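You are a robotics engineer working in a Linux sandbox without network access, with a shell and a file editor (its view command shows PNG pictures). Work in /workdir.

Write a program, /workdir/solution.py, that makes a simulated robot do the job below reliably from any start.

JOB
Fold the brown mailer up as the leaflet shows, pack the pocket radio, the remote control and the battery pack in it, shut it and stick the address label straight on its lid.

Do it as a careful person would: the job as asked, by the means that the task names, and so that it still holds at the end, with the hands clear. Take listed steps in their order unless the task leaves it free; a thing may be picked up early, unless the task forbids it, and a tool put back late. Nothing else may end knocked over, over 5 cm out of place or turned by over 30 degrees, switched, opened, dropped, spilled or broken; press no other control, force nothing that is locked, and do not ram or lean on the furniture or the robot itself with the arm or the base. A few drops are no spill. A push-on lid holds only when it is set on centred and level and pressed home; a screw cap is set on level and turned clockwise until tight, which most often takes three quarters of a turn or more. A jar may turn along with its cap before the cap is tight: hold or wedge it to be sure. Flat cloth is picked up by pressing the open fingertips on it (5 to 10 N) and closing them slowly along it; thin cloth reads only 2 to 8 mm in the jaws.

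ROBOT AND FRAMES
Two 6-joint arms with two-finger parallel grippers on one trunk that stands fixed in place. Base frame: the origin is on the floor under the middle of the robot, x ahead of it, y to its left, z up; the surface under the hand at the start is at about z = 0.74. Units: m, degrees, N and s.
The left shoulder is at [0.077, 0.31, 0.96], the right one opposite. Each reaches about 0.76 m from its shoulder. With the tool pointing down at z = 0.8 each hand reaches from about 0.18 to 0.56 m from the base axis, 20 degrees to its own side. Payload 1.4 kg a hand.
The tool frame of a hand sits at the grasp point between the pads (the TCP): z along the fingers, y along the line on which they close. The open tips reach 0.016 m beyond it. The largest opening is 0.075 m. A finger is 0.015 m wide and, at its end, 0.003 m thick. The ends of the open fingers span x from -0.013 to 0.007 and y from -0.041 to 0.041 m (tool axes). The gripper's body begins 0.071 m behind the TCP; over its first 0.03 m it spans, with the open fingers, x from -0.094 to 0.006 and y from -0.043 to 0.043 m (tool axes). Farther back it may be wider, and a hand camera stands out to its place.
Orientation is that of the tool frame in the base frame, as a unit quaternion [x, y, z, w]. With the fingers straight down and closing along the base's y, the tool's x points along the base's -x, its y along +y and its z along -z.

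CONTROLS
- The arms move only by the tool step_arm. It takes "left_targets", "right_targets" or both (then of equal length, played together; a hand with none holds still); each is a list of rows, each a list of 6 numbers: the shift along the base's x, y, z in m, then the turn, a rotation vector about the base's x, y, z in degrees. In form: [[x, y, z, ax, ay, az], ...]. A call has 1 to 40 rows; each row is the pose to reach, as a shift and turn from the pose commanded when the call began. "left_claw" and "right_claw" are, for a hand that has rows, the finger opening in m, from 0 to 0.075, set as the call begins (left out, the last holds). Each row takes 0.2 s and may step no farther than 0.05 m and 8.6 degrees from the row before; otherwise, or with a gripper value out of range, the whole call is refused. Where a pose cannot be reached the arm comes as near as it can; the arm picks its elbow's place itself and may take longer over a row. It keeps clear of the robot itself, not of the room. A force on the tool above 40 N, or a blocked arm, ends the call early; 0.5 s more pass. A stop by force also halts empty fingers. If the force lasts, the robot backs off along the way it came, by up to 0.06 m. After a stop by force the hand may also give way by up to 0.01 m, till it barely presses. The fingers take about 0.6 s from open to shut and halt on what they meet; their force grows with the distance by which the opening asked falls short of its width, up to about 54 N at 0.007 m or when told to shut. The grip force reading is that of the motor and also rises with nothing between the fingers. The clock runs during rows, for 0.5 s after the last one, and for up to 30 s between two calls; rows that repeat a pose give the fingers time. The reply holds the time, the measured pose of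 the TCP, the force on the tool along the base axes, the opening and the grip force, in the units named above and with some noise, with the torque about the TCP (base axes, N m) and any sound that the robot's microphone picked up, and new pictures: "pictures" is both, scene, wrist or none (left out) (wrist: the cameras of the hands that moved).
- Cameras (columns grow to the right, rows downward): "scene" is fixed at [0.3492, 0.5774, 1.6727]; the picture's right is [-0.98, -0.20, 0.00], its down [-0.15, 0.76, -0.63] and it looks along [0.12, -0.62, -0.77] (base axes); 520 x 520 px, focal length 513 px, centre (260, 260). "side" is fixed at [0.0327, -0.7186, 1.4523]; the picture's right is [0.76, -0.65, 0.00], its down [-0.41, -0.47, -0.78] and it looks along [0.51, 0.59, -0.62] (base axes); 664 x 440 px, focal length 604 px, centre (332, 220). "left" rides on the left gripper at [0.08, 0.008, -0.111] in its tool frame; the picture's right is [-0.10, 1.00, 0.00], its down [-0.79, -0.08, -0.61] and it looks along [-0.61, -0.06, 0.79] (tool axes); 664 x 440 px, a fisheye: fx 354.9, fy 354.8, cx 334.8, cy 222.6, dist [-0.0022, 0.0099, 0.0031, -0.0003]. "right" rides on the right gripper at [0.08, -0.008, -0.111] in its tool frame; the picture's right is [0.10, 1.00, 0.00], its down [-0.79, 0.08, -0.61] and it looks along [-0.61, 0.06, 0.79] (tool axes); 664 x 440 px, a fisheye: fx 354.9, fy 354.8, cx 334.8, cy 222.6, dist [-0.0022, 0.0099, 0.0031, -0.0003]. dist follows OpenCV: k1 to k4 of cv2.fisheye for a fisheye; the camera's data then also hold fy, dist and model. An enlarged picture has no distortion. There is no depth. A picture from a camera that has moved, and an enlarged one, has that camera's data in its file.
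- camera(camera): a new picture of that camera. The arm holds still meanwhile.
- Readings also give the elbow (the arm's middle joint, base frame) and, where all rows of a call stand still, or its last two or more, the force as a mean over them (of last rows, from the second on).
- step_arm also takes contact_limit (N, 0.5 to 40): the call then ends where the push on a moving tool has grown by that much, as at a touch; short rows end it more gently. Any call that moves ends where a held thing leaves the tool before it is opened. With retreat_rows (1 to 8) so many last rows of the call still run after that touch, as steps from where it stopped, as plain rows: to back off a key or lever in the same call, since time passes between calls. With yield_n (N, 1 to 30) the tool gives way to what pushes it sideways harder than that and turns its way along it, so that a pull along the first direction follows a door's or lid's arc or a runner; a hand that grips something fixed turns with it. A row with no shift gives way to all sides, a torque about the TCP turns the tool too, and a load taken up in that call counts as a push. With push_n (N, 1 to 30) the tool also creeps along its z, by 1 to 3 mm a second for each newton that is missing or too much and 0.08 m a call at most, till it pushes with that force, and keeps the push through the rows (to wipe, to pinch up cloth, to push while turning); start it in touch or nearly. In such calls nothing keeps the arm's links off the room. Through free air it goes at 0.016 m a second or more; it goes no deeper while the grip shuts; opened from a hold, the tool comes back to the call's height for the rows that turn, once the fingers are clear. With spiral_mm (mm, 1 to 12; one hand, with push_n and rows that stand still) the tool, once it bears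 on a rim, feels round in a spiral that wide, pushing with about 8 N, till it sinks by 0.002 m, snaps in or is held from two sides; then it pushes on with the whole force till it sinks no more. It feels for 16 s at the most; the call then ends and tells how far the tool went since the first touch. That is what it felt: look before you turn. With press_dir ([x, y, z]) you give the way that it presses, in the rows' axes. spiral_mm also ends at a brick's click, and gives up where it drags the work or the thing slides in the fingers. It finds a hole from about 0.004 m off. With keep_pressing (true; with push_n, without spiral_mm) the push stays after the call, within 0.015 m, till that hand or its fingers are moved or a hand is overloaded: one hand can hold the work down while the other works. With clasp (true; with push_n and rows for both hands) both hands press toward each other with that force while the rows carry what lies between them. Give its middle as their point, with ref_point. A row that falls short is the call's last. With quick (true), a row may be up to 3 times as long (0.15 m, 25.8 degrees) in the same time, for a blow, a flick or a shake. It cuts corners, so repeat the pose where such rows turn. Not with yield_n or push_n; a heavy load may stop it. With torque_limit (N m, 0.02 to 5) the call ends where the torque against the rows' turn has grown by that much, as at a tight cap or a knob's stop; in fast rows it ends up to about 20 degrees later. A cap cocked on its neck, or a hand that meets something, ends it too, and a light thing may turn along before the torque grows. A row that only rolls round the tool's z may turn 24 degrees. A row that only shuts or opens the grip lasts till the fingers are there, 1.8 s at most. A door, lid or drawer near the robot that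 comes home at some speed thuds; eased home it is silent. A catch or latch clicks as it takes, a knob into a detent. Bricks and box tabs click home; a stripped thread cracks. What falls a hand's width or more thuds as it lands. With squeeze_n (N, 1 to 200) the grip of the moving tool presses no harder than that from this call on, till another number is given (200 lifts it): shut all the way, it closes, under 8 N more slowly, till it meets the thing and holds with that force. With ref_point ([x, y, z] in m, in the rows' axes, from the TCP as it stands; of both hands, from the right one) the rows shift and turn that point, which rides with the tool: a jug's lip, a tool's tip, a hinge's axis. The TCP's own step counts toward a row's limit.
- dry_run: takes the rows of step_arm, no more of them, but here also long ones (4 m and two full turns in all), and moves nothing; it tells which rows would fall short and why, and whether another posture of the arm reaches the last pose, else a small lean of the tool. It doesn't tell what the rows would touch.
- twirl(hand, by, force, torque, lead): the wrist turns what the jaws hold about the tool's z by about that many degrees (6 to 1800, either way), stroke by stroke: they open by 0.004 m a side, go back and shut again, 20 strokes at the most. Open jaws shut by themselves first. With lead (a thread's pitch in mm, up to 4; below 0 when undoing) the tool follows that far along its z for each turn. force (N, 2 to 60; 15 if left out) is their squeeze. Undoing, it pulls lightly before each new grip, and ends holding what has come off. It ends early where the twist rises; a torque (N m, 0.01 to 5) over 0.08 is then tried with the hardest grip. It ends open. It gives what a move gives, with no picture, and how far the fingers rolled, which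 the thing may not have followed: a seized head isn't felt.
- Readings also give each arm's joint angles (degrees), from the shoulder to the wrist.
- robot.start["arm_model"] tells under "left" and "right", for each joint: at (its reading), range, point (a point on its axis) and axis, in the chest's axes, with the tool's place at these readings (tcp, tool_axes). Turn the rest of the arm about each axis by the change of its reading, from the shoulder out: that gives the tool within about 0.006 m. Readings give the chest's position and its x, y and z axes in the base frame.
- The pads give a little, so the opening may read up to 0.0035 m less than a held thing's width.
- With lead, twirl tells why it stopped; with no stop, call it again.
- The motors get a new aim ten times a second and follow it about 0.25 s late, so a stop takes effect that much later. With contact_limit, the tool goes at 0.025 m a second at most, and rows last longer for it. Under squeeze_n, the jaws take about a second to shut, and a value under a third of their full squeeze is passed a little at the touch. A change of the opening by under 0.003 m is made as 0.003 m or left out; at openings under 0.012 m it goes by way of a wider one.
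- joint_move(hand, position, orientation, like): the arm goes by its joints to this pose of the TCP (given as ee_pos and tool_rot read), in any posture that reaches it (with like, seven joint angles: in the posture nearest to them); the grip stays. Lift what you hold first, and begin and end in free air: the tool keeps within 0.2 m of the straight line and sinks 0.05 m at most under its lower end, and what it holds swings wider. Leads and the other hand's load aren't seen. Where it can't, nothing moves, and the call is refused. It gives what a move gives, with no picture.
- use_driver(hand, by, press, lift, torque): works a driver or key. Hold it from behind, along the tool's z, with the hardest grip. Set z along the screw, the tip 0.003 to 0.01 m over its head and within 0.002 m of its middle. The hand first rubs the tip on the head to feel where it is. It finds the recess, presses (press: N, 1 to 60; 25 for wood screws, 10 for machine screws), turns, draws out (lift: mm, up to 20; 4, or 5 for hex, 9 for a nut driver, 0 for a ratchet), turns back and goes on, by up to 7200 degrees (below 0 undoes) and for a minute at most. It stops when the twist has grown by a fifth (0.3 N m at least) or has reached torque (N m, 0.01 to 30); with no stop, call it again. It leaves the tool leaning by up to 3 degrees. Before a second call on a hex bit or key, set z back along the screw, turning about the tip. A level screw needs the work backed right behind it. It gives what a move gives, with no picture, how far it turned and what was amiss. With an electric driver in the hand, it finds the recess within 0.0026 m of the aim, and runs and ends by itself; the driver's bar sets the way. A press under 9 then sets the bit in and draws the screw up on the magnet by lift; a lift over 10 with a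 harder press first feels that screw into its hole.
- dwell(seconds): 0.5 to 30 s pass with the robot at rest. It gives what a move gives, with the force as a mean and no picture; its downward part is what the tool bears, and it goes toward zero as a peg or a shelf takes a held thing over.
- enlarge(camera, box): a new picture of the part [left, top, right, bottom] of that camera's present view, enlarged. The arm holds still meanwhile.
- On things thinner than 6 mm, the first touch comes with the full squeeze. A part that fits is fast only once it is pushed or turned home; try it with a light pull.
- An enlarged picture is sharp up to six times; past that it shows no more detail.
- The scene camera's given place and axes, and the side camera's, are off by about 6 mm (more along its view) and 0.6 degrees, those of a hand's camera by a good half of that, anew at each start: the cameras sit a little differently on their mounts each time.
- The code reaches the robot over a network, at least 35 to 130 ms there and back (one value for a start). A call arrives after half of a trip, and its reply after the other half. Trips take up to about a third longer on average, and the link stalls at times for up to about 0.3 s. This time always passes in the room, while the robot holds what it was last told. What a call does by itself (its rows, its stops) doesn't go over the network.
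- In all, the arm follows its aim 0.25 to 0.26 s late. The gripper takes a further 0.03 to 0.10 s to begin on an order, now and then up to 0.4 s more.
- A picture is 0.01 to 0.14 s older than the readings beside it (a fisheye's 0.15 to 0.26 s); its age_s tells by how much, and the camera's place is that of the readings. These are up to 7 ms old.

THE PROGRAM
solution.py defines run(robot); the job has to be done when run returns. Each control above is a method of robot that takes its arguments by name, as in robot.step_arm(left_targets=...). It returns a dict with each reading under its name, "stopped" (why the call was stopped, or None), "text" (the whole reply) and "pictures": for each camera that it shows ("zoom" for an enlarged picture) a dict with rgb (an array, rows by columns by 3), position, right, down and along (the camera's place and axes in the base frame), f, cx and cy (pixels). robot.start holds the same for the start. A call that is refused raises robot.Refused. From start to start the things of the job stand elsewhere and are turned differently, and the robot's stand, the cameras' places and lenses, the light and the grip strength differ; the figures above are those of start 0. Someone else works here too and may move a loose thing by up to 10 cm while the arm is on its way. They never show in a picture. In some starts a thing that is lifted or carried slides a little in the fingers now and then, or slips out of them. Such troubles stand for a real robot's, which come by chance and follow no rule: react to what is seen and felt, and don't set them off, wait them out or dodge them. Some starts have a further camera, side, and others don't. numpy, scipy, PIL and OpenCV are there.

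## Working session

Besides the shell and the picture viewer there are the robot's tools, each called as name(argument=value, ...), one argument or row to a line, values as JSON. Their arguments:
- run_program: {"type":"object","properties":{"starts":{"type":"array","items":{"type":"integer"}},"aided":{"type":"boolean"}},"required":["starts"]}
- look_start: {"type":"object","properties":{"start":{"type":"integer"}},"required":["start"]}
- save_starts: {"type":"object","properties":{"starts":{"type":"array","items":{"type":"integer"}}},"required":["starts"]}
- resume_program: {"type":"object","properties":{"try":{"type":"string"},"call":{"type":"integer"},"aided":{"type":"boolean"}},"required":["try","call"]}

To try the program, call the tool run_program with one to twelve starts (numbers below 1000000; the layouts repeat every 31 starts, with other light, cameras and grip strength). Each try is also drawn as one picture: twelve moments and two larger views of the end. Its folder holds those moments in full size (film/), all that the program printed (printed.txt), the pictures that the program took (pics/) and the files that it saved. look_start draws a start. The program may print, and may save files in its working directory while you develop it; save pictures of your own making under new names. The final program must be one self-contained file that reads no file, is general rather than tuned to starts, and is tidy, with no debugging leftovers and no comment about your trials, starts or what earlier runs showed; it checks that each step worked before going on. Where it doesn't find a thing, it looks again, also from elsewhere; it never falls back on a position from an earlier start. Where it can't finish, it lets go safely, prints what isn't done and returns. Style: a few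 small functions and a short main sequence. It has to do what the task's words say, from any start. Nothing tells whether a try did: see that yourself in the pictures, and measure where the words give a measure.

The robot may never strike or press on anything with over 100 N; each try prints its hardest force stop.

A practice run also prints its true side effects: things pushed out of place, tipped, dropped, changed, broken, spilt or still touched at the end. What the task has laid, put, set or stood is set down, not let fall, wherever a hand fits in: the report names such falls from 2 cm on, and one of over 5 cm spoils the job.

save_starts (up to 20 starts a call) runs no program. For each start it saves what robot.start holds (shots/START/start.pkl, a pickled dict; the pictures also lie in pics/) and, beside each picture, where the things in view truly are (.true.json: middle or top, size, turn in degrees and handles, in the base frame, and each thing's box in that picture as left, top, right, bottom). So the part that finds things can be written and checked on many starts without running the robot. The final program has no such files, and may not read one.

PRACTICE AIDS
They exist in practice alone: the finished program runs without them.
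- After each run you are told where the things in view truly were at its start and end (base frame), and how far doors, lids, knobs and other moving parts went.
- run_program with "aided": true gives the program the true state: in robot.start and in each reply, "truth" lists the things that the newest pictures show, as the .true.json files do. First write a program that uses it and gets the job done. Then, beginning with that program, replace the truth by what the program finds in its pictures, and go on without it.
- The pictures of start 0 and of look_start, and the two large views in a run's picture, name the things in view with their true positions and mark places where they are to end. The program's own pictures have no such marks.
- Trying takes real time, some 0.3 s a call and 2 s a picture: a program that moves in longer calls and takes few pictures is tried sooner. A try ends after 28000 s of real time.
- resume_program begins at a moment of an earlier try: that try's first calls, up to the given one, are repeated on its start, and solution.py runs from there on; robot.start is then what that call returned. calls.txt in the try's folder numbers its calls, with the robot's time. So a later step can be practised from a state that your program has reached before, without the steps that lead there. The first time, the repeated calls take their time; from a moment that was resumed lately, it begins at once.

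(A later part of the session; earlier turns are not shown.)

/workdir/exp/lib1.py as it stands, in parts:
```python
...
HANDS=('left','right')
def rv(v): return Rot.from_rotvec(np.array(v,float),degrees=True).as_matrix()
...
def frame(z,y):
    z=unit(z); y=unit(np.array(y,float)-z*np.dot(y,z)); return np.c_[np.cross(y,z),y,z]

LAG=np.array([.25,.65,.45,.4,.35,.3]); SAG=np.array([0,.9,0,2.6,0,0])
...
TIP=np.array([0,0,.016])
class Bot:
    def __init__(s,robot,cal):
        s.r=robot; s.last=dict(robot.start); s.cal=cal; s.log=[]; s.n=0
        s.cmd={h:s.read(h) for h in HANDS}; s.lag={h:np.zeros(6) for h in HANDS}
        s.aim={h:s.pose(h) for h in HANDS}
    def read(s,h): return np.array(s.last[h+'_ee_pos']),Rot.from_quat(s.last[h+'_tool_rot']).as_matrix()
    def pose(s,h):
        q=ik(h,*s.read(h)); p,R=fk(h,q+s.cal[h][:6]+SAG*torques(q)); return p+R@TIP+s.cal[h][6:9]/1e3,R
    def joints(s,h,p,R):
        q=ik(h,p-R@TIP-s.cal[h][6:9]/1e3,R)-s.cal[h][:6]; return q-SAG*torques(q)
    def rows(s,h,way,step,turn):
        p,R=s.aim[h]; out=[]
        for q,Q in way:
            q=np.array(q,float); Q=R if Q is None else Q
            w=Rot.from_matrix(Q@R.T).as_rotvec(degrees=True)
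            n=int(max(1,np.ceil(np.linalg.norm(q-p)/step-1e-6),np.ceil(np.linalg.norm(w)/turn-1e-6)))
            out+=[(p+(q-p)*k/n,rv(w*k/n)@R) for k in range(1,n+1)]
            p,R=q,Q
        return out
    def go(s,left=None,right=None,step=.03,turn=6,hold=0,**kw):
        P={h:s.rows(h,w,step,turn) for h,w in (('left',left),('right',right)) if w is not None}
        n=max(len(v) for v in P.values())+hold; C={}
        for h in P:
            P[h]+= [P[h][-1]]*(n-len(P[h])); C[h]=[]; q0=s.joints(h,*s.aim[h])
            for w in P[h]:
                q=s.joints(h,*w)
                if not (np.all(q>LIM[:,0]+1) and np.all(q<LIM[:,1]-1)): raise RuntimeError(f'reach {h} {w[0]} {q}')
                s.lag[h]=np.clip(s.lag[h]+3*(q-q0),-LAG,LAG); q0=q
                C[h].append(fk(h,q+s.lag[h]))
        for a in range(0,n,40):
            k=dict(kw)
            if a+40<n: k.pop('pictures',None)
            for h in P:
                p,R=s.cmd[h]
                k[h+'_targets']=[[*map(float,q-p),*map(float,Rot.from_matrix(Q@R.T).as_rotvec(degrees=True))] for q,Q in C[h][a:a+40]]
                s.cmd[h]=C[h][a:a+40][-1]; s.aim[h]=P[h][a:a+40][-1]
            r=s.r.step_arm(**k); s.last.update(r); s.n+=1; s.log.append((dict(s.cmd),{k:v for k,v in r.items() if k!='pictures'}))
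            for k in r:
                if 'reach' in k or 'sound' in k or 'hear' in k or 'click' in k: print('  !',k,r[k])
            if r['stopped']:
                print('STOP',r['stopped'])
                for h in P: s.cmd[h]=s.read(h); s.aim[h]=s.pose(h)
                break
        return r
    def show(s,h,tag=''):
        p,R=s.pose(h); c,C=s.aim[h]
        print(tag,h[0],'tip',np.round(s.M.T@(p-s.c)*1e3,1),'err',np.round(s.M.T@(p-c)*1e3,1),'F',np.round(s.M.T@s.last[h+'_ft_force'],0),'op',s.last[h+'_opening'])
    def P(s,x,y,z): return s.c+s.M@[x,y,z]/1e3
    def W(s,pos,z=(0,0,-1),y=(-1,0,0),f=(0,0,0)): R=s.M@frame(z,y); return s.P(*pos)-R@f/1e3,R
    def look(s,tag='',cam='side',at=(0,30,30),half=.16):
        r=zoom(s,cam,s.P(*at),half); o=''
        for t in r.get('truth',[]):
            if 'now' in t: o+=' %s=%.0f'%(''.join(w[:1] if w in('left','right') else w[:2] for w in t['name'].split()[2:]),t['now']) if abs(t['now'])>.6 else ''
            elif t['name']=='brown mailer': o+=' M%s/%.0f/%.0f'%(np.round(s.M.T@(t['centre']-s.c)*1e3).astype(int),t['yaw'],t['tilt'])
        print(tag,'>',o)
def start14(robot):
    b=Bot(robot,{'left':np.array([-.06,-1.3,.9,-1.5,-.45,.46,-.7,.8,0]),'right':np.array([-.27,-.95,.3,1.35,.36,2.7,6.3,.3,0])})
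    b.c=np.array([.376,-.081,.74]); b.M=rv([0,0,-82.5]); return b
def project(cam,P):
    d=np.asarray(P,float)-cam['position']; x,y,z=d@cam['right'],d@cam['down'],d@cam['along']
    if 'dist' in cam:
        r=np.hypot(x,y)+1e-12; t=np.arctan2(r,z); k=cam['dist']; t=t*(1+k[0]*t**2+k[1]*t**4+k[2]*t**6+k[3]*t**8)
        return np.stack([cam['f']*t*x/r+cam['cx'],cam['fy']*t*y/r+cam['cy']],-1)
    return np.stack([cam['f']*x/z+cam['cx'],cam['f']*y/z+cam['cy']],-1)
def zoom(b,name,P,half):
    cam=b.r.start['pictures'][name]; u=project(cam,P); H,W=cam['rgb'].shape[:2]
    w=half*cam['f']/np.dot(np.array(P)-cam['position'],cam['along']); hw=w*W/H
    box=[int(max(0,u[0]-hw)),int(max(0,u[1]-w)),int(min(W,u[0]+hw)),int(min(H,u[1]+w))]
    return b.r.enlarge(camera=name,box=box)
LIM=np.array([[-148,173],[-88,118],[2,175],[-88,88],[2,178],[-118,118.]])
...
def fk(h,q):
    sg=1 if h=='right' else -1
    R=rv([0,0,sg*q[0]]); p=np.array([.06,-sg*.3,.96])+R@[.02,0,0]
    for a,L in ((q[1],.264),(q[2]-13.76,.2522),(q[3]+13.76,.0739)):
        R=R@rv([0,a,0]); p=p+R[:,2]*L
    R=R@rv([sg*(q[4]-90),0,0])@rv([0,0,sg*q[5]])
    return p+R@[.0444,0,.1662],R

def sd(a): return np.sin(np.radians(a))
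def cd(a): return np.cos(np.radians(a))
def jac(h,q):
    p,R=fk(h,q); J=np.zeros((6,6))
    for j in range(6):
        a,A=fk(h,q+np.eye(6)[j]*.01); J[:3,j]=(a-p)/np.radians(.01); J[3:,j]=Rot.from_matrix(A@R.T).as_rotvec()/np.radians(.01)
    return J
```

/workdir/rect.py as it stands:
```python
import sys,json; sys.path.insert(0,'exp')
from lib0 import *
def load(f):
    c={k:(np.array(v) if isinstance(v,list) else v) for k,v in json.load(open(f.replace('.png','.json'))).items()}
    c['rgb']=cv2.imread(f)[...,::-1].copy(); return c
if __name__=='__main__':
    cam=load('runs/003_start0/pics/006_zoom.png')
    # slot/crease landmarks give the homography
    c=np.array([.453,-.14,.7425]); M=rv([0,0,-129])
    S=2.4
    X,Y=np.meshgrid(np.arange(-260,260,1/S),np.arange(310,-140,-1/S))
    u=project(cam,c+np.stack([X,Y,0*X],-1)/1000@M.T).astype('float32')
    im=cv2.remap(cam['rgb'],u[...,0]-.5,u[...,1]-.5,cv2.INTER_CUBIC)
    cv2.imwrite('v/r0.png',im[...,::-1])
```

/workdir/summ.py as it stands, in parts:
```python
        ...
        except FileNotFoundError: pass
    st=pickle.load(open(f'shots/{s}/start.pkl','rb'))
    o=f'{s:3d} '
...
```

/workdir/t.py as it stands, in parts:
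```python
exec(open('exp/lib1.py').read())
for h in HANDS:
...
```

```bash
cd /workdir; python3 - <<'E'
s=open('exp/lib1.py').read()
a=s.index("    def rows(s,h,way"); b=s.index("        for a in range(0,n,40):")
s=s[:a]+'''    def rows(s,h,way,step,turn):
        p,R,F=s.aim[h]; out=[]
        for q,Q,G in way:
            w=Rot.from_matrix(Q@R.T).as_rotvec(degrees=True)
            n=int(max(1,np.ceil(max(np.linalg.norm(q-p)/step,np.linalg.norm(w)/turn,np.linalg.norm(G-F)/4)-1e-6)))
            out+=[(p+(q-p)*k/n,rv(w*k/n)@R,F+(G-F)*k/n) for k in range(1,n+1)]
            p,R,F=q,Q,G
        return out
    def go(s,left=None,right=None,step=.03,turn=6,hold=0,**kw):
        P={h:s.rows(h,w,step,turn) for h,w in (('left',left),('right',right)) if w is not None}
        n=max(len(v) for v in P.values())+hold; C={}
        for h in P:
            P[h]+= [P[h][-1]]*(n-len(P[h])); C[h]=[]; q0=s.joints(h,*s.aim[h][:2])
            for w in P[h]:
                q=s.joints(h,*w[:2])
                if not (np.all(q>LIM[:,0]+1) and np.all(q<LIM[:,1]-1)): raise RuntimeError(f'reach {h} {np.round(s.M.T@(w[0]-s.c)*1e3)} {q}')
                s.lag[h]=np.clip(s.lag[h]+3*(q-q0),-LAG,LAG); q0=q
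                dq=np.degrees(jac(h,q).T@np.r_[w[2],np.cross(w[1]@TIP,w[2])]/KP) if w[2].any() else 0
                C[h].append(fk(h,q+s.lag[h]+dq))
'''+s[b:]
s=s.replace("s.aim={h:s.pose(h) for h in HANDS}","s.aim={h:(*s.pose(h),np.zeros(3)) for h in HANDS}").replace("s.aim[h]=s.pose(h)","s.aim[h]=(*s.pose(h),np.zeros(3))")
s=s.replace("c,C=s.aim[h]","c,C,_=s.aim[h]").replace("f=(0,0,0)): R=s.M@frame(z,y); return s.P(*pos)-R@f/1e3,R","f=(0,0,0),F=(0,0,0)): R=s.M@frame(z,y); return s.P(*pos)-R@f/1e3,R,s.M@F")
s=s.replace("TIP=np","KP=np.array([80,80,80,20,12,10.])\nTIP=np")
open('exp/lib1.py','w').write(s)
E
cat > exp/e4.py <<'E'
def run(robot):
    b=start14(robot); W=b.W
    HL=dict(z=(-.1,.1,-.85),y=(-1,0,0))
    b.go(right=[W((60,0,150),**HL)],left=[W((-160,80,150),z=(.3,.2,-1))],right_claw=0,left_claw=.04)
    b.go(right=[W((60,0,20),**HL)]); b.go(right=[W((60,0,2),**HL),W((60,0,2),F=(0,0,-15),**HL)],step=.005); b.show('right')
    for a,op in ((10,40),(30,40),(0,0),(25,0)):
        H=dict(z=(sd(a),0,-cd(a)),y=(-1,0,0),f=(0,op/2,0))
        b.go(left=[W((-160,80,40),**H)],left_claw=op/1e3); b.go(left=[W((-157,80,-1),**H)],step=.01); b.show('left',(a,op))
        for x,z in ((145,-1),(145,4),(144,10),(142,18),(135,30)):
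            b.go(left=[W((-x,80,z),F=(6,0,0),**H)],step=.004); b.show('left')
            if z!=-1: b.look(at=(-130,80,10),half=.08,cam='scene')
        b.go(left=[W((-160,80,40),**H)]); b.look(at=(-130,80,10),half=.08,cam='scene')
    pickle.dump(b.log,open('log.pkl','wb'))
E
./mk e4
```

```text
dry ok 55 calls
```

run_program(
  starts=[14],
  aided=true,
)

```text
start 14: the program ran to its end; ended at 48 s after 55 calls; force stops 0; side effects: ml box is still touched; picture: runs/013_start14/film.png
truly, at the start (base frame, m): brown mailer middle [0.376, -0.081, 0.741], turned -82.0 degrees; pocket radio middle [0.334, 0.216, 0.748], turned -82.0 degrees; brown mailer inside top [0.38, -0.08, 0.743], turned -82.0 degrees; remote control middle [0.462, 0.275, 0.748], turned -116.0 degrees; battery pack middle [0.545, 0.192, 0.748], turned -96.0 degrees; address label middle [0.449, -0.428, 0.815], turned -71.0 degrees; brown mailer front wall middle [0.289, -0.093, 0.741], turned to 0.0 degrees (shut 90.0, open 0.0); brown mailer right front ear middle [0.306, -0.21, 0.741], turned to -0.0 degrees (shut 90.0, open 0.0); brown mailer right outer wall middle [0.393, -0.212, 0.741], turned to -0.0 degrees (shut 90.0, open 0.0); brown mailer left front ear middle [0.274, 0.025, 0.741], turned to -0.0 degrees (shut 90.0, open 0.0); brown mailer right wall top middle [0.398, -0.249, 0.741], turned to 0.0 degrees (shut 90.0, open 0.0); brown mailer back wall middle [0.463, -0.069, 0.741], turned to -0.0 degrees (shut 90.0, open 0.0); brown mailer left outer wall middle [0.358, 0.05, 0.741], turned to -0.0 degrees (shut 90.0, open 0.0); brown mailer right back ear middle [0.477, -0.187, 0.741], turned to 0.0 degrees (shut 90.0, open 0.0); brown mailer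 right inner wall middle [0.403, -0.286, 0.741], turned to 0.0 degrees (shut 90.0, open 0.0); brown mailer left wall top middle [0.353, 0.087, 0.741], turned to 0.0 degrees (shut 90.0, open 0.0)
truly, at the end (base frame, m): brown mailer middle [0.376, -0.081, 0.741], turned -82.0 degrees; pocket radio middle [0.334, 0.216, 0.748], turned -82.0 degrees; brown mailer inside top [0.38, -0.081, 0.743], turned -82.0 degrees; remote control middle [0.462, 0.275, 0.748], turned -116.0 degrees; battery pack middle [0.545, 0.192, 0.748], turned -96.0 degrees; address label middle [0.449, -0.428, 0.815], turned -71.0 degrees; brown mailer left back ear middle [0.446, 0.048, 0.742], turned to -0.0 degrees (shut 90.0, open 0.0); brown mailer right outer wall middle [0.393, -0.213, 0.741], turned to 0.0 degrees (shut 90.0, open 0.0); brown mailer left wall top middle [0.354, 0.087, 0.742], turned to -0.0 degrees (shut 90.0, open 0.0); brown mailer left outer wall middle [0.358, 0.05, 0.742], turned to 0.0 degrees (shut 90.0, open 0.0); brown mailer left inner wall middle [0.349, 0.124, 0.742], turned to -0.0 degrees (shut 90.0, open 0.0); brown mailer right front ear middle [0.306, -0.21, 0.742], turned to 0.0 degrees (shut 90.0, open 0.0); brown mailer right back ear middle [0.477, -0.188, 0.742], turned to 0.0 degrees (shut 90.0, open 0.0); brown mailer front wall middle [0.289, -0.093, 0.741], turned to 0.0 degrees (shut 90.0, open 0.0); brown mailer right wall top middle [0.398, -0.25, 0.742], turned to -0.0 degrees (shut 90.0, open 0.0); brown mailer back wall middle [0.463, -0.07, 0.741], turned to 0.0 degrees (shut 90.0, open 0.0)
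truly, parts that move: brown mailer front wall turns from 90 (shut) to 0 (open) degrees: 0 at the start, 0 to 0 on the way, 0 at the end; brown mailer right front ear turns from 90 (shut) to 0 (open) degrees: -0 at the start, -0 to -0 on the way, 0 at the end; brown mailer right outer wall turns from 90 (shut) to 0 (open) degrees: -0 at the start, -0 to -0 on the way, 0 at the end; brown mailer left front ear turns from 90 (shut) to 0 (open) degrees: -0 at the start, -0 to -0 on the way, -0 at the end; brown mailer right wall top turns from 90 (shut) to 0 (open) degrees: 0 at the start, 0 to 0 on the way, -0 at the end; brown mailer back wall turns from 90 (shut) to 0 (open) degrees: -0 at the start, -0 to -0 on the way, 0 at the end; brown mailer left outer wall turns from 90 (shut) to 0 (open) degrees: -0 at the start, -0 to -0 on the way, 0 at the end; brown mailer right back ear turns from 90 (shut) to 0 (open) degrees: 0 at the start, 0 to 0 on the way, 0 at the end
 r tip [60.4 -1.6  2.6] err [ 0.4 -1.6  0.6] F [ 0. -0. 18.] op 0.0
(10, 40) l tip [-138.2   79.9    2.6] err [-0.9 -0.1  0.2] F [-0.  1.  3.] op 0.04
 l tip [-98.3  77.6  13.2] err [27.  -2.4 10.7] F [-0. -1. -0.] op 0.04
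 l tip [-96.3  79.6  18.8] err [29.  -0.4 11.4] F [ 2.  4. -2.] op 0.04
 >  M[0 0 1]/-82/0
 l tip [-96.6  79.1  22.2] err [27.7 -0.9  8.8] F [-2. -2. -1.] op 0.04
 >  M[0 0 1]/-82/0
 l tip [-95.8  78.8  29.5] err [26.5 -1.2  8. ] F [-1. -0. -2.] op 0.04
 >  M[0 0 1]/-82/0
 l tip [-89.2  78.   40.1] err [26.1 -2.   6.7] F [ 1.  1. -2.] op 0.04
 >  M[0 0 1]/-82/0
 >  M[0 0 1]/-82/0
(30, 40) l tip [-140.3   79.7   10.3] err [-0.6 -0.3  1.3] F [-1.  1.  3.] op 0.04
 l tip [-123.    79.4   13.3] err [ 4.7 -0.6  4.3] F [-6. -1.  3.] op 0.0403
 l tip [-123.    79.5   15.9] err [ 4.7 -0.5  1.9] F [-3.  3. -2.] op 0.0403
 >  M[0 0 1]/-82/0 lbaea=3
 l tip [-121.7   79.6   22.8] err [ 5.  -0.4  2.8] F [-4.  2. -2.] op 0.0403
 >  M[0 0 1]/-82/0 lbaea=11
 l tip [-104.6   74.6   36.8] err [20.1 -5.4  8.8] F [-1.  0. -1.] op 0.04
 >  M[0 0 1]/-82/0
 l tip [-97.6  77.7  49.9] err [20.1 -2.3  9.9] F [ 1.  1. -1.] op 0.04
 >  M[0 0 1]/-82/0
 >  M[0 0 1]/-82/0
(0, 0) l tip [-157.4   79.7   -1. ] err [-0.4 -0.3  0. ] F [-1. -1.  3.] op 0.0
 l tip [-115.8   77.5    7.9] err [29.2 -2.5  8.9] F [-4. -6.  1.] op 0.0
 l tip [-114.1   77.4    9.8] err [30.9 -2.6  5.8] F [-0.  1. -2.] op 0.0
 >  M[0 0 1]/-82/0
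 l tip [-112.5   79.8   16.7] err [31.5 -0.2  6.7] F [ 1.  1. -2.] op 0.0
 >  M[0 0 1]/-82/0
 l tip [-113.9   78.2   23.6] err [28.1 -1.8  5.6] F [ 1.  0. -1.] op 0.0
 >  M[0 0 1]/-82/0
 l tip [-104.7   79.2   38.4] err [30.3 -0.8  8.4] F [-1. -1. -1.] op 0.0
 >  M[0 0 1]/-82/0
 >  M[0 0 1]/-82/0
(25, 0) l tip [-157.8   80.5   -0.3] err [-0.8  0.5  0.7] F [-1.  0.  2.] op 0.0
 l tip [-121.4   79.1    9.8] err [23.6 -0.9 10.8] F [-0.  2.  0.] op 0.0
 l tip [-121.2   80.7   14.4] err [23.8  0.7 10.4] F [ 2.  3. -2.] op 0.0
 >  M[0 0 1]/-82/0
 l tip [-120.1   81.1   21.3] err [23.9  1.1 11.3] F [ 0.  1. -1.] op 0.0
 >  M[0 0 1]/-82/0
 l tip [-120.    78.9   28.5] err [22.  -1.1 10.5] F [-0.  1. -1.] op 0.0
 >  M[0 0 1]/-82/0
 l tip [-112.2   77.6   41. ] err [22.8 -2.4 11. ] F [ 0.  0. -2.] op 0.0
 >  M[0 0 1]/-82/0
 >  M[0 0 1]/-82/0
```

```bash
cd /workdir; cat > exp/e4.py <<'E'
def run(robot):
    b=start14(robot); W=b.W
    HL=dict(z=(-.1,.1,-.85),y=(-1,0,0))
    b.go(right=[W((60,0,150),**HL)],left=[W((-160,80,150),z=(.3,.2,-1))],right_claw=0,left_claw=.04)
    b.go(right=[W((60,0,20),**HL)]); b.go(right=[W((60,0,2),**HL),W((60,0,2),F=(0,0,-18),**HL)],step=.005); b.show('right')
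    for a,op,N in ((12,40,6),(25,40,6),(12,40,11),(25,40,11)):
        H=dict(z=(sd(a),0,-cd(a)),y=(-1,0,0),f=(0,op/2,0))
        b.go(left=[W((-160,80,40),**H)],left_claw=op/1e3); b.go(left=[W((-155,80,0),F=(0,0,-2),**H)],step=.008)
        b.go(left=[W((-140,80,0),F=(0,0,-2),**H),W((-143,80,0),F=(N,0,-3),**H)],step=.004); b.show('left',(a,op,N))
        for t in (6,12,20,30,45):
            b.go(left=[W((-95-48*cd(t),80,48*sd(t)),F=(N*cd(t),0,-N*sd(t)),**H)],step=.003); b.show('left',t)
            b.look(at=(-130,80,10),half=.06,cam='scene')
        b.go(left=[W((-160,80,60),**H)]); b.look(at=(-130,80,10),half=.08,cam='scene')
    pickle.dump(b.log,open('log.pkl','wb'))
E
./mk e4
```

```text
dry ok 63 calls
```

run_program(
  starts=[14],
  aided=true,
)

```text
start 14: the program ran to its end; ended at 56 s after 63 calls; force stops 0; side effects: ml box is still touched; picture: runs/014_start14/film.png
truly, at the start (base frame, m): brown mailer middle [0.376, -0.081, 0.741], turned -82.0 degrees; pocket radio middle [0.334, 0.216, 0.748], turned -82.0 degrees; brown mailer inside top [0.38, -0.08, 0.743], turned -82.0 degrees; remote control middle [0.462, 0.275, 0.748], turned -116.0 degrees; battery pack middle [0.545, 0.192, 0.748], turned -96.0 degrees; address label middle [0.449, -0.428, 0.815], turned -71.0 degrees; brown mailer front wall middle [0.289, -0.093, 0.741], turned to 0.0 degrees (shut 90.0, open 0.0); brown mailer right front ear middle [0.306, -0.21, 0.741], turned to -0.0 degrees (shut 90.0, open 0.0); brown mailer right outer wall middle [0.393, -0.212, 0.741], turned to -0.0 degrees (shut 90.0, open 0.0); brown mailer left front ear middle [0.274, 0.025, 0.741], turned to -0.0 degrees (shut 90.0, open 0.0); brown mailer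 right wall top middle [0.398, -0.249, 0.741], turned to 0.0 degrees (shut 90.0, open 0.0); brown mailer back wall middle [0.463, -0.069, 0.741], turned to -0.0 degrees (shut 90.0, open 0.0); brown mailer left outer wall middle [0.358, 0.05, 0.741], turned to -0.0 degrees (shut 90.0, open 0.0); brown mailer right back ear middle [0.477, -0.187, 0.741], turned to 0.0 degrees (shut 90.0, open 0.0); brown mailer right inner wall middle [0.403, -0.286, 0.741], turned to 0.0 degrees (shut 90.0, open 0.0); brown mailer left wall top middle [0.353, 0.087, 0.741], turned to 0.0 degrees (shut 90.0, open 0.0)
truly, at the end (base frame, m): brown mailer middle [0.376, -0.081, 0.741], turned -83.0 degrees; pocket radio middle [0.334, 0.216, 0.748], turned -82.0 degrees; brown mailer inside top [0.38, -0.081, 0.743], turned -83.0 degrees; remote control middle [0.462, 0.275, 0.748], turned -116.0 degrees; battery pack middle [0.545, 0.192, 0.748], turned -96.0 degrees; address label middle [0.449, -0.428, 0.815], turned -71.0 degrees; brown mailer right outer wall middle [0.393, -0.213, 0.741], turned to 0.0 degrees (shut 90.0, open 0.0); brown mailer left back ear middle [0.447, 0.045, 0.752], turned to 27.3 degrees (shut 90.0, open 0.0); brown mailer right front ear middle [0.305, -0.211, 0.742], turned to 0.0 degrees (shut 90.0, open 0.0); brown mailer right back ear middle [0.477, -0.188, 0.742], turned to 0.0 degrees (shut 90.0, open 0.0); brown mailer front wall middle [0.289, -0.093, 0.742], turned to 0.0 degrees (shut 90.0, open 0.0); brown mailer right wall top middle [0.398, -0.25, 0.742], turned to -0.0 degrees (shut 90.0, open 0.0); brown mailer back wall middle [0.463, -0.07, 0.741], turned to 0.0 degrees (shut 90.0, open 0.0); brown mailer left outer wall middle [0.359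, 0.05, 0.742], turned to 0.0 degrees (shut 90.0, open 0.0); brown mailer left wall top middle [0.354, 0.087, 0.742], turned to -0.0 degrees (shut 90.0, open 0.0); brown mailer left inner wall middle [0.349, 0.123, 0.742], turned to -0.0 degrees (shut 90.0, open 0.0)
truly, parts that move: brown mailer front wall turns from 90 (shut) to 0 (open) degrees: 0 at the start, 0 to 0 on the way, 0 at the end; brown mailer right front ear turns from 90 (shut) to 0 (open) degrees: -0 at the start, -0 to -0 on the way, 0 at the end; brown mailer right outer wall turns from 90 (shut) to 0 (open) degrees: -0 at the start, -0 to -0 on the way, 0 at the end; brown mailer left front ear turns from 90 (shut) to 0 (open) degrees: -0 at the start, -0 to -0 on the way, -0 at the end; brown mailer right wall top turns from 90 (shut) to 0 (open) degrees: 0 at the start, 0 to 0 on the way, -0 at the end; brown mailer back wall turns from 90 (shut) to 0 (open) degrees: -0 at the start, -0 to 0.4 on the way, 0 at the end; brown mailer left outer wall turns from 90 (shut) to 0 (open) degrees: -0 at the start, -0 to -0 on the way, 0 at the end; brown mailer right back ear turns from 90 (shut) to 0 (open) degrees: 0 at the start, 0 to 0 on the way, 0 at the end
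  3.] op 0.0403
6 l tip [-121.7   77.7    7.9] err [ 1.5 -2.3 -1.2] F [-6. -3. -1.] op 0.0403
 >  M[0 0 1]/-82/0 lbaea=4
12 l tip [-121.5   77.9   10.8] err [ 0.9 -2.1 -3.3] F [-2.  1. -1.] op 0.0403
 >  M[0 0 1]/-82/0 lbaea=7
20 l tip [-120.6   78.1   15.9] err [-0.  -1.9 -4.7] F [-4.  0. -2.] op 0.0403
 >  M[0 0 1]/-82/0 lbaea=13
30 l tip [-119.6   78.1   18.5] err [-2.6 -1.9 -9.6] F [-4.  2. -2.] op 0.0403
 >  M[0 0 1]/-82/0 lbaea=16
45 l tip [-97.   74.3  32.7] err [12.4 -5.7 -5.4] F [-3. -4.  0.] op 0.04
 >  M[0 0 1]/-82/0 lbaea=2
 >  M[0 0 1]/-82/0 lbaea=2
(25, 40, 6) l tip [-123.4   78.9    8.3] err [ 1.4 -1.1 -0.1] F [-5. -2.  3.] op 0.0403
6 l tip [-122.9   79.6   12.9] err [ 1.7 -0.4 -0.6] F [-1.  4. -2.] op 0.0403
 >  M[0 0 1]/-82/0 lbaea=5
12 l tip [-122.5   79.4   15.4] err [ 1.3 -0.6 -3. ] F [-4.  1. -1.] op 0.0403
 >  M[0 0 1]/-82/0 lbaea=8
20 l tip [-122.1   79.5   18.8] err [-0.1 -0.5 -6.1] F [-3.  2. -1.] op 0.0403
 >  M[0 0 1]/-82/0 lbaea=12
30 l tip [-120.9   79.4   23.1] err [-2.5 -0.6 -9.4] F [-1.  5. -1.] op 0.0403
 >  M[0 0 1]/-82/0 lbaea=18
45 l tip [-104.1   73.    32.7] err [ 6.7 -7.  -9.7] F [ 0. -1. -2.] op 0.04
 >  M[0 0 1]/-82/0 lbaea=3
 >  M[0 0 1]/-82/0 lbaea=3
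(12, 40, 11) l tip [-119.7   77.3    4.4] err [ 3.7 -2.7  0.3] F [-6.  4.  1.] op 0.0406
6 l tip [-119.5   77.5    9.1] err [ 3.7 -2.5 -0. ] F [-8. -1. -2.] op 0.0406
 >  M[0 0 1]/-82/0 lbaea=7
12 l tip [-118.4   77.5   14.2] err [ 4.  -2.5  0.1] F [-10.  -1.  -0.] op 0.0406
 >  M[0 0 1]/-82/0 lbaea=14
20 l tip [-117.9   77.5   15.6] err [ 2.6 -2.5 -5. ] F [-6.  3. -0.] op 0.0406
 >  M[0 0 1]/-82/0 lbaea=15
30 l tip [-117.    77.7   20. ] err [-0.  -2.3 -8.2] F [-7.  2.  0.] op 0.0406
 >  M[0 0 1]/-83/0 lbaea=20
45 l tip [-114.8   77.5   25.4] err [ -5.4  -2.5 -12.7] F [-8. -5.  1.] op 0.0403
 >  M[0 0 1]/-83/0 lbaea=28
 >  M[0 0 1]/-83/0 lbaea=8
(25, 40, 11) l tip [-112.8   76.    13.3] err [12.  -4.   4.8] F [-4.  3. -0.] op 0.0403
6 l tip [-101.9   73.3   23.4] err [22.7 -6.7 10. ] F [-3. -2. -1.] op 0.04
 >  M[0 0 1]/-83/0 lbaea=41
12 l tip [-93.7  71.4  27.7] err [30.1 -8.6  9.3] F [-2.  0. -1.] op 0.04
 >  M[0 0 1]/-83/0 lbaea=52
20 l tip [-91.  71.  30.] err [31.  -9.   5.1] F [ 1.  1. -2.] op 0.04
 >  M[0 0 1]/-83/0 lbaea=56
30 l tip [-93.3  69.8  31.2] err [ 25.2 -10.2  -1.2] F [-2. -1. -2.] op 0.04
 >  M[0 0 1]/-83/0 lbaea=55
45 l tip [-96.8  68.   30.8] err [ 14.  -12.  -11.6] F [-1.  3. -1.] op 0.04
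 >  M[0 0 1]/-83/0 lbaea=52
 >  M[0 0 1]/-83/0 lbaea=27
```

```bash
cd /workdir
cat > top.py <<'E'
from rect import *
import sys
out=[]
for s in map(int,sys.argv[1:]):
    st=pickle.load(open(f'shots/{s}/start.pkl','rb'))
    S=280
    Y,X=np.meshgrid(np.arange(.65,-.7,-1/S),np.arange(.98,.05,-1/S))
    ims=[]
    for c in ('scene','side'):
        cam=st['pictures'][c]; u=project(cam,np.stack([X,Y,0*X+.741],-1)).astype('float32')
        ims.append(cv2.remap(cam['rgb'],u[...,0],u[...,1],cv2.INTER_LINEAR).astype(float))
    im=np.where((ims[0].sum(-1)>ims[1].sum(-1))[...,None],ims[0],ims[1]).astype('uint8').copy()
    for x in (.2,.4,.6,.8): cv2.line(im,(0,int((.98-x)*S)),(999,int((.98-x)*S)),(0,200,0),1)
    cv2.line(im,(int(.65*S),0),(int(.65*S),999),(0,200,0),1); cv2.putText(im,str(s),(3,15),0,.6,(255,0,0),2)
    out.append(im)
cv2.imwrite('v/a.png',np.vstack([np.hstack(out[i:i+4]) for i in range(0,len(out),4)])[...,::-1])
E
python3 top.py 0 3 4 6 9 11 17 18 19 20 23 25 26 28 30 14
```

```text
(no output)
```

View /workdir/v/a.png

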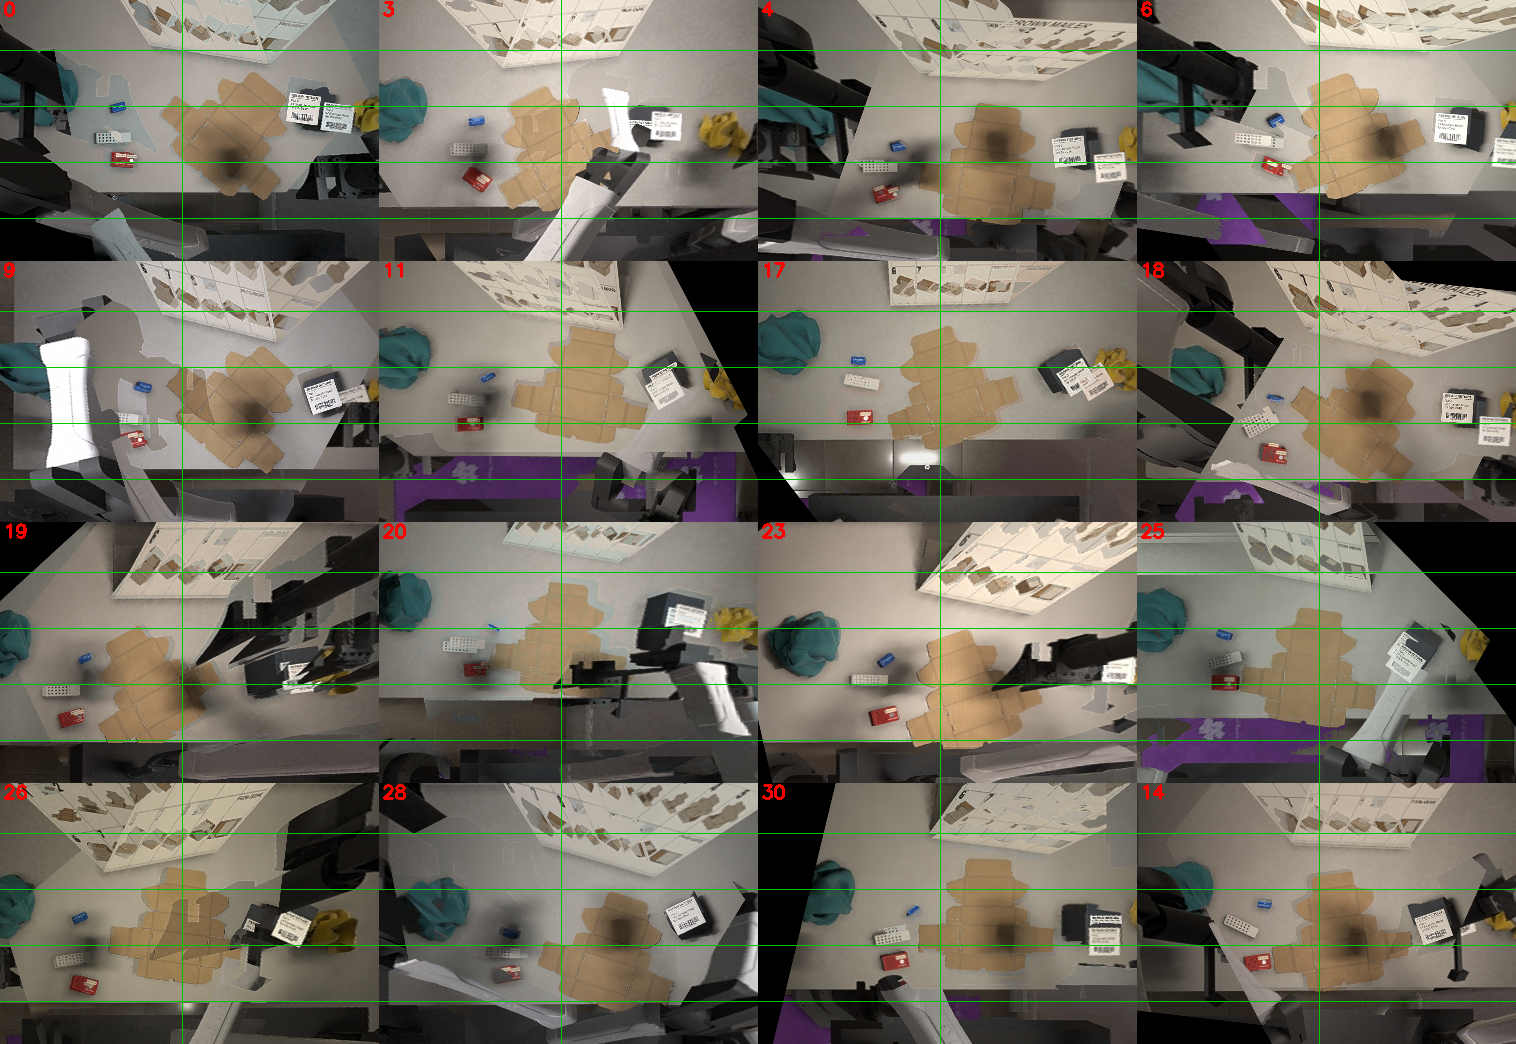

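```bash
cd /workdir
python3 - <<'E'
s=open('exp/lib1.py').read()
s=s.replace("        print(tag,'>',o)","""        print(tag,'>',o); return r
    def locate(s,cam='side'):
        A=[];B=[]
        K={'':(0,0),'front wall':(0,-54),'back wall':(0,54),'right outer wall':(98.3,0),'left outer wall':(-98.3,0)}
        for c in ('side','scene'):
            for t in zoom(s,c,s.P(0,0,0),.16).get('truth',[]):
                n=t['name'][13:]
                if t['name'].startswith('brown mailer') and n in K: A.append(K[n]); B.append((t.get('pivot') or t['centre'])[:2])
        if len(set(A))<2: print('locate failed'); return
        A=np.array(A)@[1,1j]/1e3; B=np.array(B)@[1,1j]; a=np.angle(((B-B.mean())*np.conj(A-A.mean())).sum()); c=B.mean()-np.exp(1j*a)*A.mean()
        s.c=np.array([c.real,c.imag,.74]); s.M=rv([0,0,np.degrees(a)]); print('at',s.c[:2],round(np.degrees(a),1))""")
s+='''
def tilt(a,toward):
    """tool axis leaning a degrees from straight down toward a bearing in the box frame (0: +X, 90: +Y)"""
    return (sd(a)*cd(toward),sd(a)*sd(toward),-cd(a))
'''
open('exp/lib1.py','w').write(s)
E
cat > exp/s1.py <<'E'
def drag(b,c,yaw):
    W=b.W; HL=dict(z=tilt(20,50)); HR=dict(z=tilt(20,130))
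    b.go(left=[W((-120,0,120),**HL)],right=[W((120,0,120),**HR)],left_claw=0,right_claw=0)
    b.go(left=[W((-120,0,15),**HL)],right=[W((120,0,15),**HR)])
    b.go(left=[W((-120,0,2),**HL),W((-120,0,2),F=(0,0,-6),**HL)],right=[W((120,0,2),**HR),W((120,0,2),F=(0,0,-6),**HR)],step=.005)
    b.c=np.array([*c,.74]); b.M=rv([0,0,yaw])
    b.go(left=[W((-120,0,2),F=(0,0,-6),**HL)],right=[W((120,0,2),F=(0,0,-6),**HR)],step=.006,hold=1); b.show('left'); b.show('right')
    b.go(left=[W((-120,0,2),**HL),W((-120,0,100),**HL)],right=[W((120,0,2),**HR),W((120,0,100),**HR)])
    b.locate()
def press(b,h,pos,N=20,**H):
    x,y,z=pos
    b.go(**{h:[b.W((x,y,110),**H),b.W((x,y,z+12),**H)],h+'_claw':0})
    b.go(**{h:[b.W(pos,**H),b.W(pos,F=(0,0,-N),**H)]},step=.005)
E
cat > exp/e5.py <<'E'
def run(robot):
    b=start14(robot); W=b.W
    drag(b,(.33,-.095),-90)
    press(b,'left',(-70,12,2),z=tilt(35,0),y=(0,-1,0))
    H=dict(z=tilt(45,115),y=(0,1,0))
    b.go(right=[W((60,-150,90),**H),W((60,-140,-12),**H),W((60,-108,-14),**H)]); b.show('right'); b.look()
    arc=lambda t,r=54,d=4:(60,-54-r*cd(t)-d*sd(t),1.3+r*sd(t)-d*cd(t))
    t0=0
    for t in (60,90,110,125,140):
        b.go(right=[W(arc(u),**H) for u in np.arange(t0,t+1,5)],step=.008); b.show('right',t); b.look()
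        t0=t-45
        b.go(right=[W(arc(u),**H) for u in np.arange(t,t0-1,-5)],step=.008); b.look('rest')
    robot.dwell(seconds=10); b.look('later')
E
cat > mk <<'E'
#!/bin/bash
cd /workdir; cat exp/lib1.py exp/s1.py exp/$1.py > solution.py; python3 dry.py ${2:-14} 2>&1 | tail -4 | cut -c1-250
E
./mk e5
```

```text
  File "/workdir/solution.py", line 43, in go
    if not (np.all(q>LIM[:,0]+1) and np.all(q<LIM[:,1]-1)): raise RuntimeError(f'reach {h} {np.round(s.M.T@(w[0]-s.c)*1e3)} {q}')
                                                            ^^^^^^^^^^^^^^^^^^^^^^^^^^^^^^^^^^^^^^^^^^^^^^^^^^^^^^^^^^^^^^^^^^^^^
RuntimeError: reach left [-73.  11. 109.] [ 32.9827  22.9951 119.0447  19.7292  62.8543 121.6128]
```

run_program(
  starts=[14],
  aided=true,
)

```text
start 14: the program crashed; ended at 11 s after 7 calls; force stops 0; side effects: none; picture: runs/015_start14/film.png
truly, at the start (base frame, m): brown mailer middle [0.376, -0.081, 0.741], turned -82.0 degrees; pocket radio middle [0.334, 0.216, 0.748], turned -82.0 degrees; brown mailer inside top [0.38, -0.08, 0.743], turned -82.0 degrees; remote control middle [0.462, 0.275, 0.748], turned -116.0 degrees; battery pack middle [0.545, 0.192, 0.748], turned -96.0 degrees; address label middle [0.449, -0.428, 0.815], turned -71.0 degrees; brown mailer front wall middle [0.289, -0.093, 0.741], turned to 0.0 degrees (shut 90.0, open 0.0); brown mailer right front ear middle [0.306, -0.21, 0.741], turned to -0.0 degrees (shut 90.0, open 0.0); brown mailer right outer wall middle [0.393, -0.212, 0.741], turned to -0.0 degrees (shut 90.0, open 0.0); brown mailer left front ear middle [0.274, 0.025, 0.741], turned to -0.0 degrees (shut 90.0, open 0.0); brown mailer right wall top middle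 [0.398, -0.249, 0.741], turned to 0.0 degrees (shut 90.0, open 0.0); brown mailer back wall middle [0.463, -0.069, 0.741], turned to -0.0 degrees (shut 90.0, open 0.0); brown mailer left outer wall middle [0.358, 0.05, 0.741], turned to -0.0 degrees (shut 90.0, open 0.0); brown mailer right back ear middle [0.477, -0.187, 0.741], turned to 0.0 degrees (shut 90.0, open 0.0); brown mailer right inner wall middle [0.403, -0.286, 0.741], turned to 0.0 degrees (shut 90.0, open 0.0); brown mailer left wall top middle [0.353, 0.087, 0.741], turned to 0.0 degrees (shut 90.0, open 0.0)
truly, at the end (base frame, m): brown mailer middle [0.353, -0.092, 0.742], turned -87.0 degrees; pocket radio middle [0.334, 0.216, 0.748], turned -82.0 degrees; brown mailer inside top [0.357, -0.091, 0.743], turned -87.0 degrees; remote control middle [0.462, 0.275, 0.748], turned -116.0 degrees; battery pack middle [0.545, 0.192, 0.748], turned -96.0 degrees; address label middle [0.449, -0.428, 0.815], turned -71.0 degrees; brown mailer left outer wall middle [0.345, 0.041, 0.741], turned to -0.0 degrees (shut 90.0, open 0.0); brown mailer right outer wall middle [0.36, -0.224, 0.741], turned to -0.0 degrees (shut 90.0, open 0.0); brown mailer right front ear middle [0.273, -0.215, 0.742], turned to 0.0 degrees (shut 90.0, open 0.0); brown mailer right wall top middle [0.363, -0.261, 0.742], turned to 0.1 degrees (shut 90.0, open 0.0); brown mailer left wall top middle [0.343, 0.078, 0.742], turned to 0.1 degrees (shut 90.0, open 0.0); brown mailer left front ear middle [0.259, 0.022, 0.742], turned to 0.0 degrees (shut 90.0, open 0.0); brown mailer right inner wall middle [0.365, -0.298, 0.742], turned to -0.0 degrees (shut 90.0, open 0.0); brown mailer left inner wall middle [0.341, 0.115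, 0.742], turned to 0.0 degrees (shut 90.0, open 0.0); brown mailer left back ear middle [0.432, 0.032, 0.742], turned to 0.0 degrees (shut 90.0, open 0.0); brown mailer right back ear middle [0.446, -0.205, 0.742], turned to 0.0 degrees (shut 90.0, open 0.0)
truly, parts that move: brown mailer front wall turns from 90 (shut) to 0 (open) degrees: 0 at the start, 0 to 0 on the way, 0 at the end; brown mailer right front ear turns from 90 (shut) to 0 (open) degrees: -0 at the start, -0 to -0 on the way, 0 at the end; brown mailer right outer wall turns from 90 (shut) to 0 (open) degrees: -0 at the start, -0 to -0 on the way, -0 at the end; brown mailer left front ear turns from 90 (shut) to 0 (open) degrees: -0 at the start, -0 to -0 on the way, 0 at the end; brown mailer right wall top turns from 90 (shut) to 0 (open) degrees: 0 at the start, 0 to 0.1 on the way, 0.1 at the end; brown mailer back wall turns from 90 (shut) to 0 (open) degrees: -0 at the start, -0 to -0 on the way, -0 at the end; brown mailer left outer wall turns from 90 (shut) to 0 (open) degrees: -0 at the start, -0 to -0 on the way, -0 at the end; brown mailer right back ear turns from 90 (shut) to 0 (open) degrees: 0 at the start, 0 to 0 on the way, 0 at the end
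 l tip [-121.8   13.1    4.7] err [-1.8 13.1  2.7] F [0. 4. 6.] op 0.0
 r tip [120.3  19.    6.3] err [ 0.3 19.   4.3] F [-0.  3.  3.] op 0.0
at [ 0.3527 -0.0917] -86.8
Traceback (most recent call last):
  File "solution.py", line 149, in run
    press(b,'left',(-70,12,2),z=tilt(35,0),y=(0,-1,0))
    ~~~~~^^^^^^^^^^^^^^^^^^^^^^^^^^^^^^^^^^^^^^^^^^^^^
  File "solution.py", line 144, in press
    b.go(**{h:[b.W((x,y,110),**H),b.W((x,y,z+12),**H)],h+'_claw':0})
    ~~~~^^^^^^^^^^^^^^^^^^^^^^^^^^^^^^^^^^^^^^^^^^^^^^^^^^^^^^^^^^^^
  File "solution.py", line 43, in go
    if not (np.all(q>LIM[:,0]+1) and np.all(q<LIM[:,1]-1)): raise RuntimeError(f'reach {h} {np.round(s.M.T@(w[0]-s.c)*1e3)} {q}')
                                                            ^^^^^^^^^^^^^^^^^^^^^^^^^^^^^^^^^^^^^^^^^^^^^^^^^^^^^^^^^^^^^^^^^^^^^
RuntimeError: reach left [-73.  10. 109.] [ 31.5285  24.0399 117.589   19.2628  63.3647 123.2815]
```

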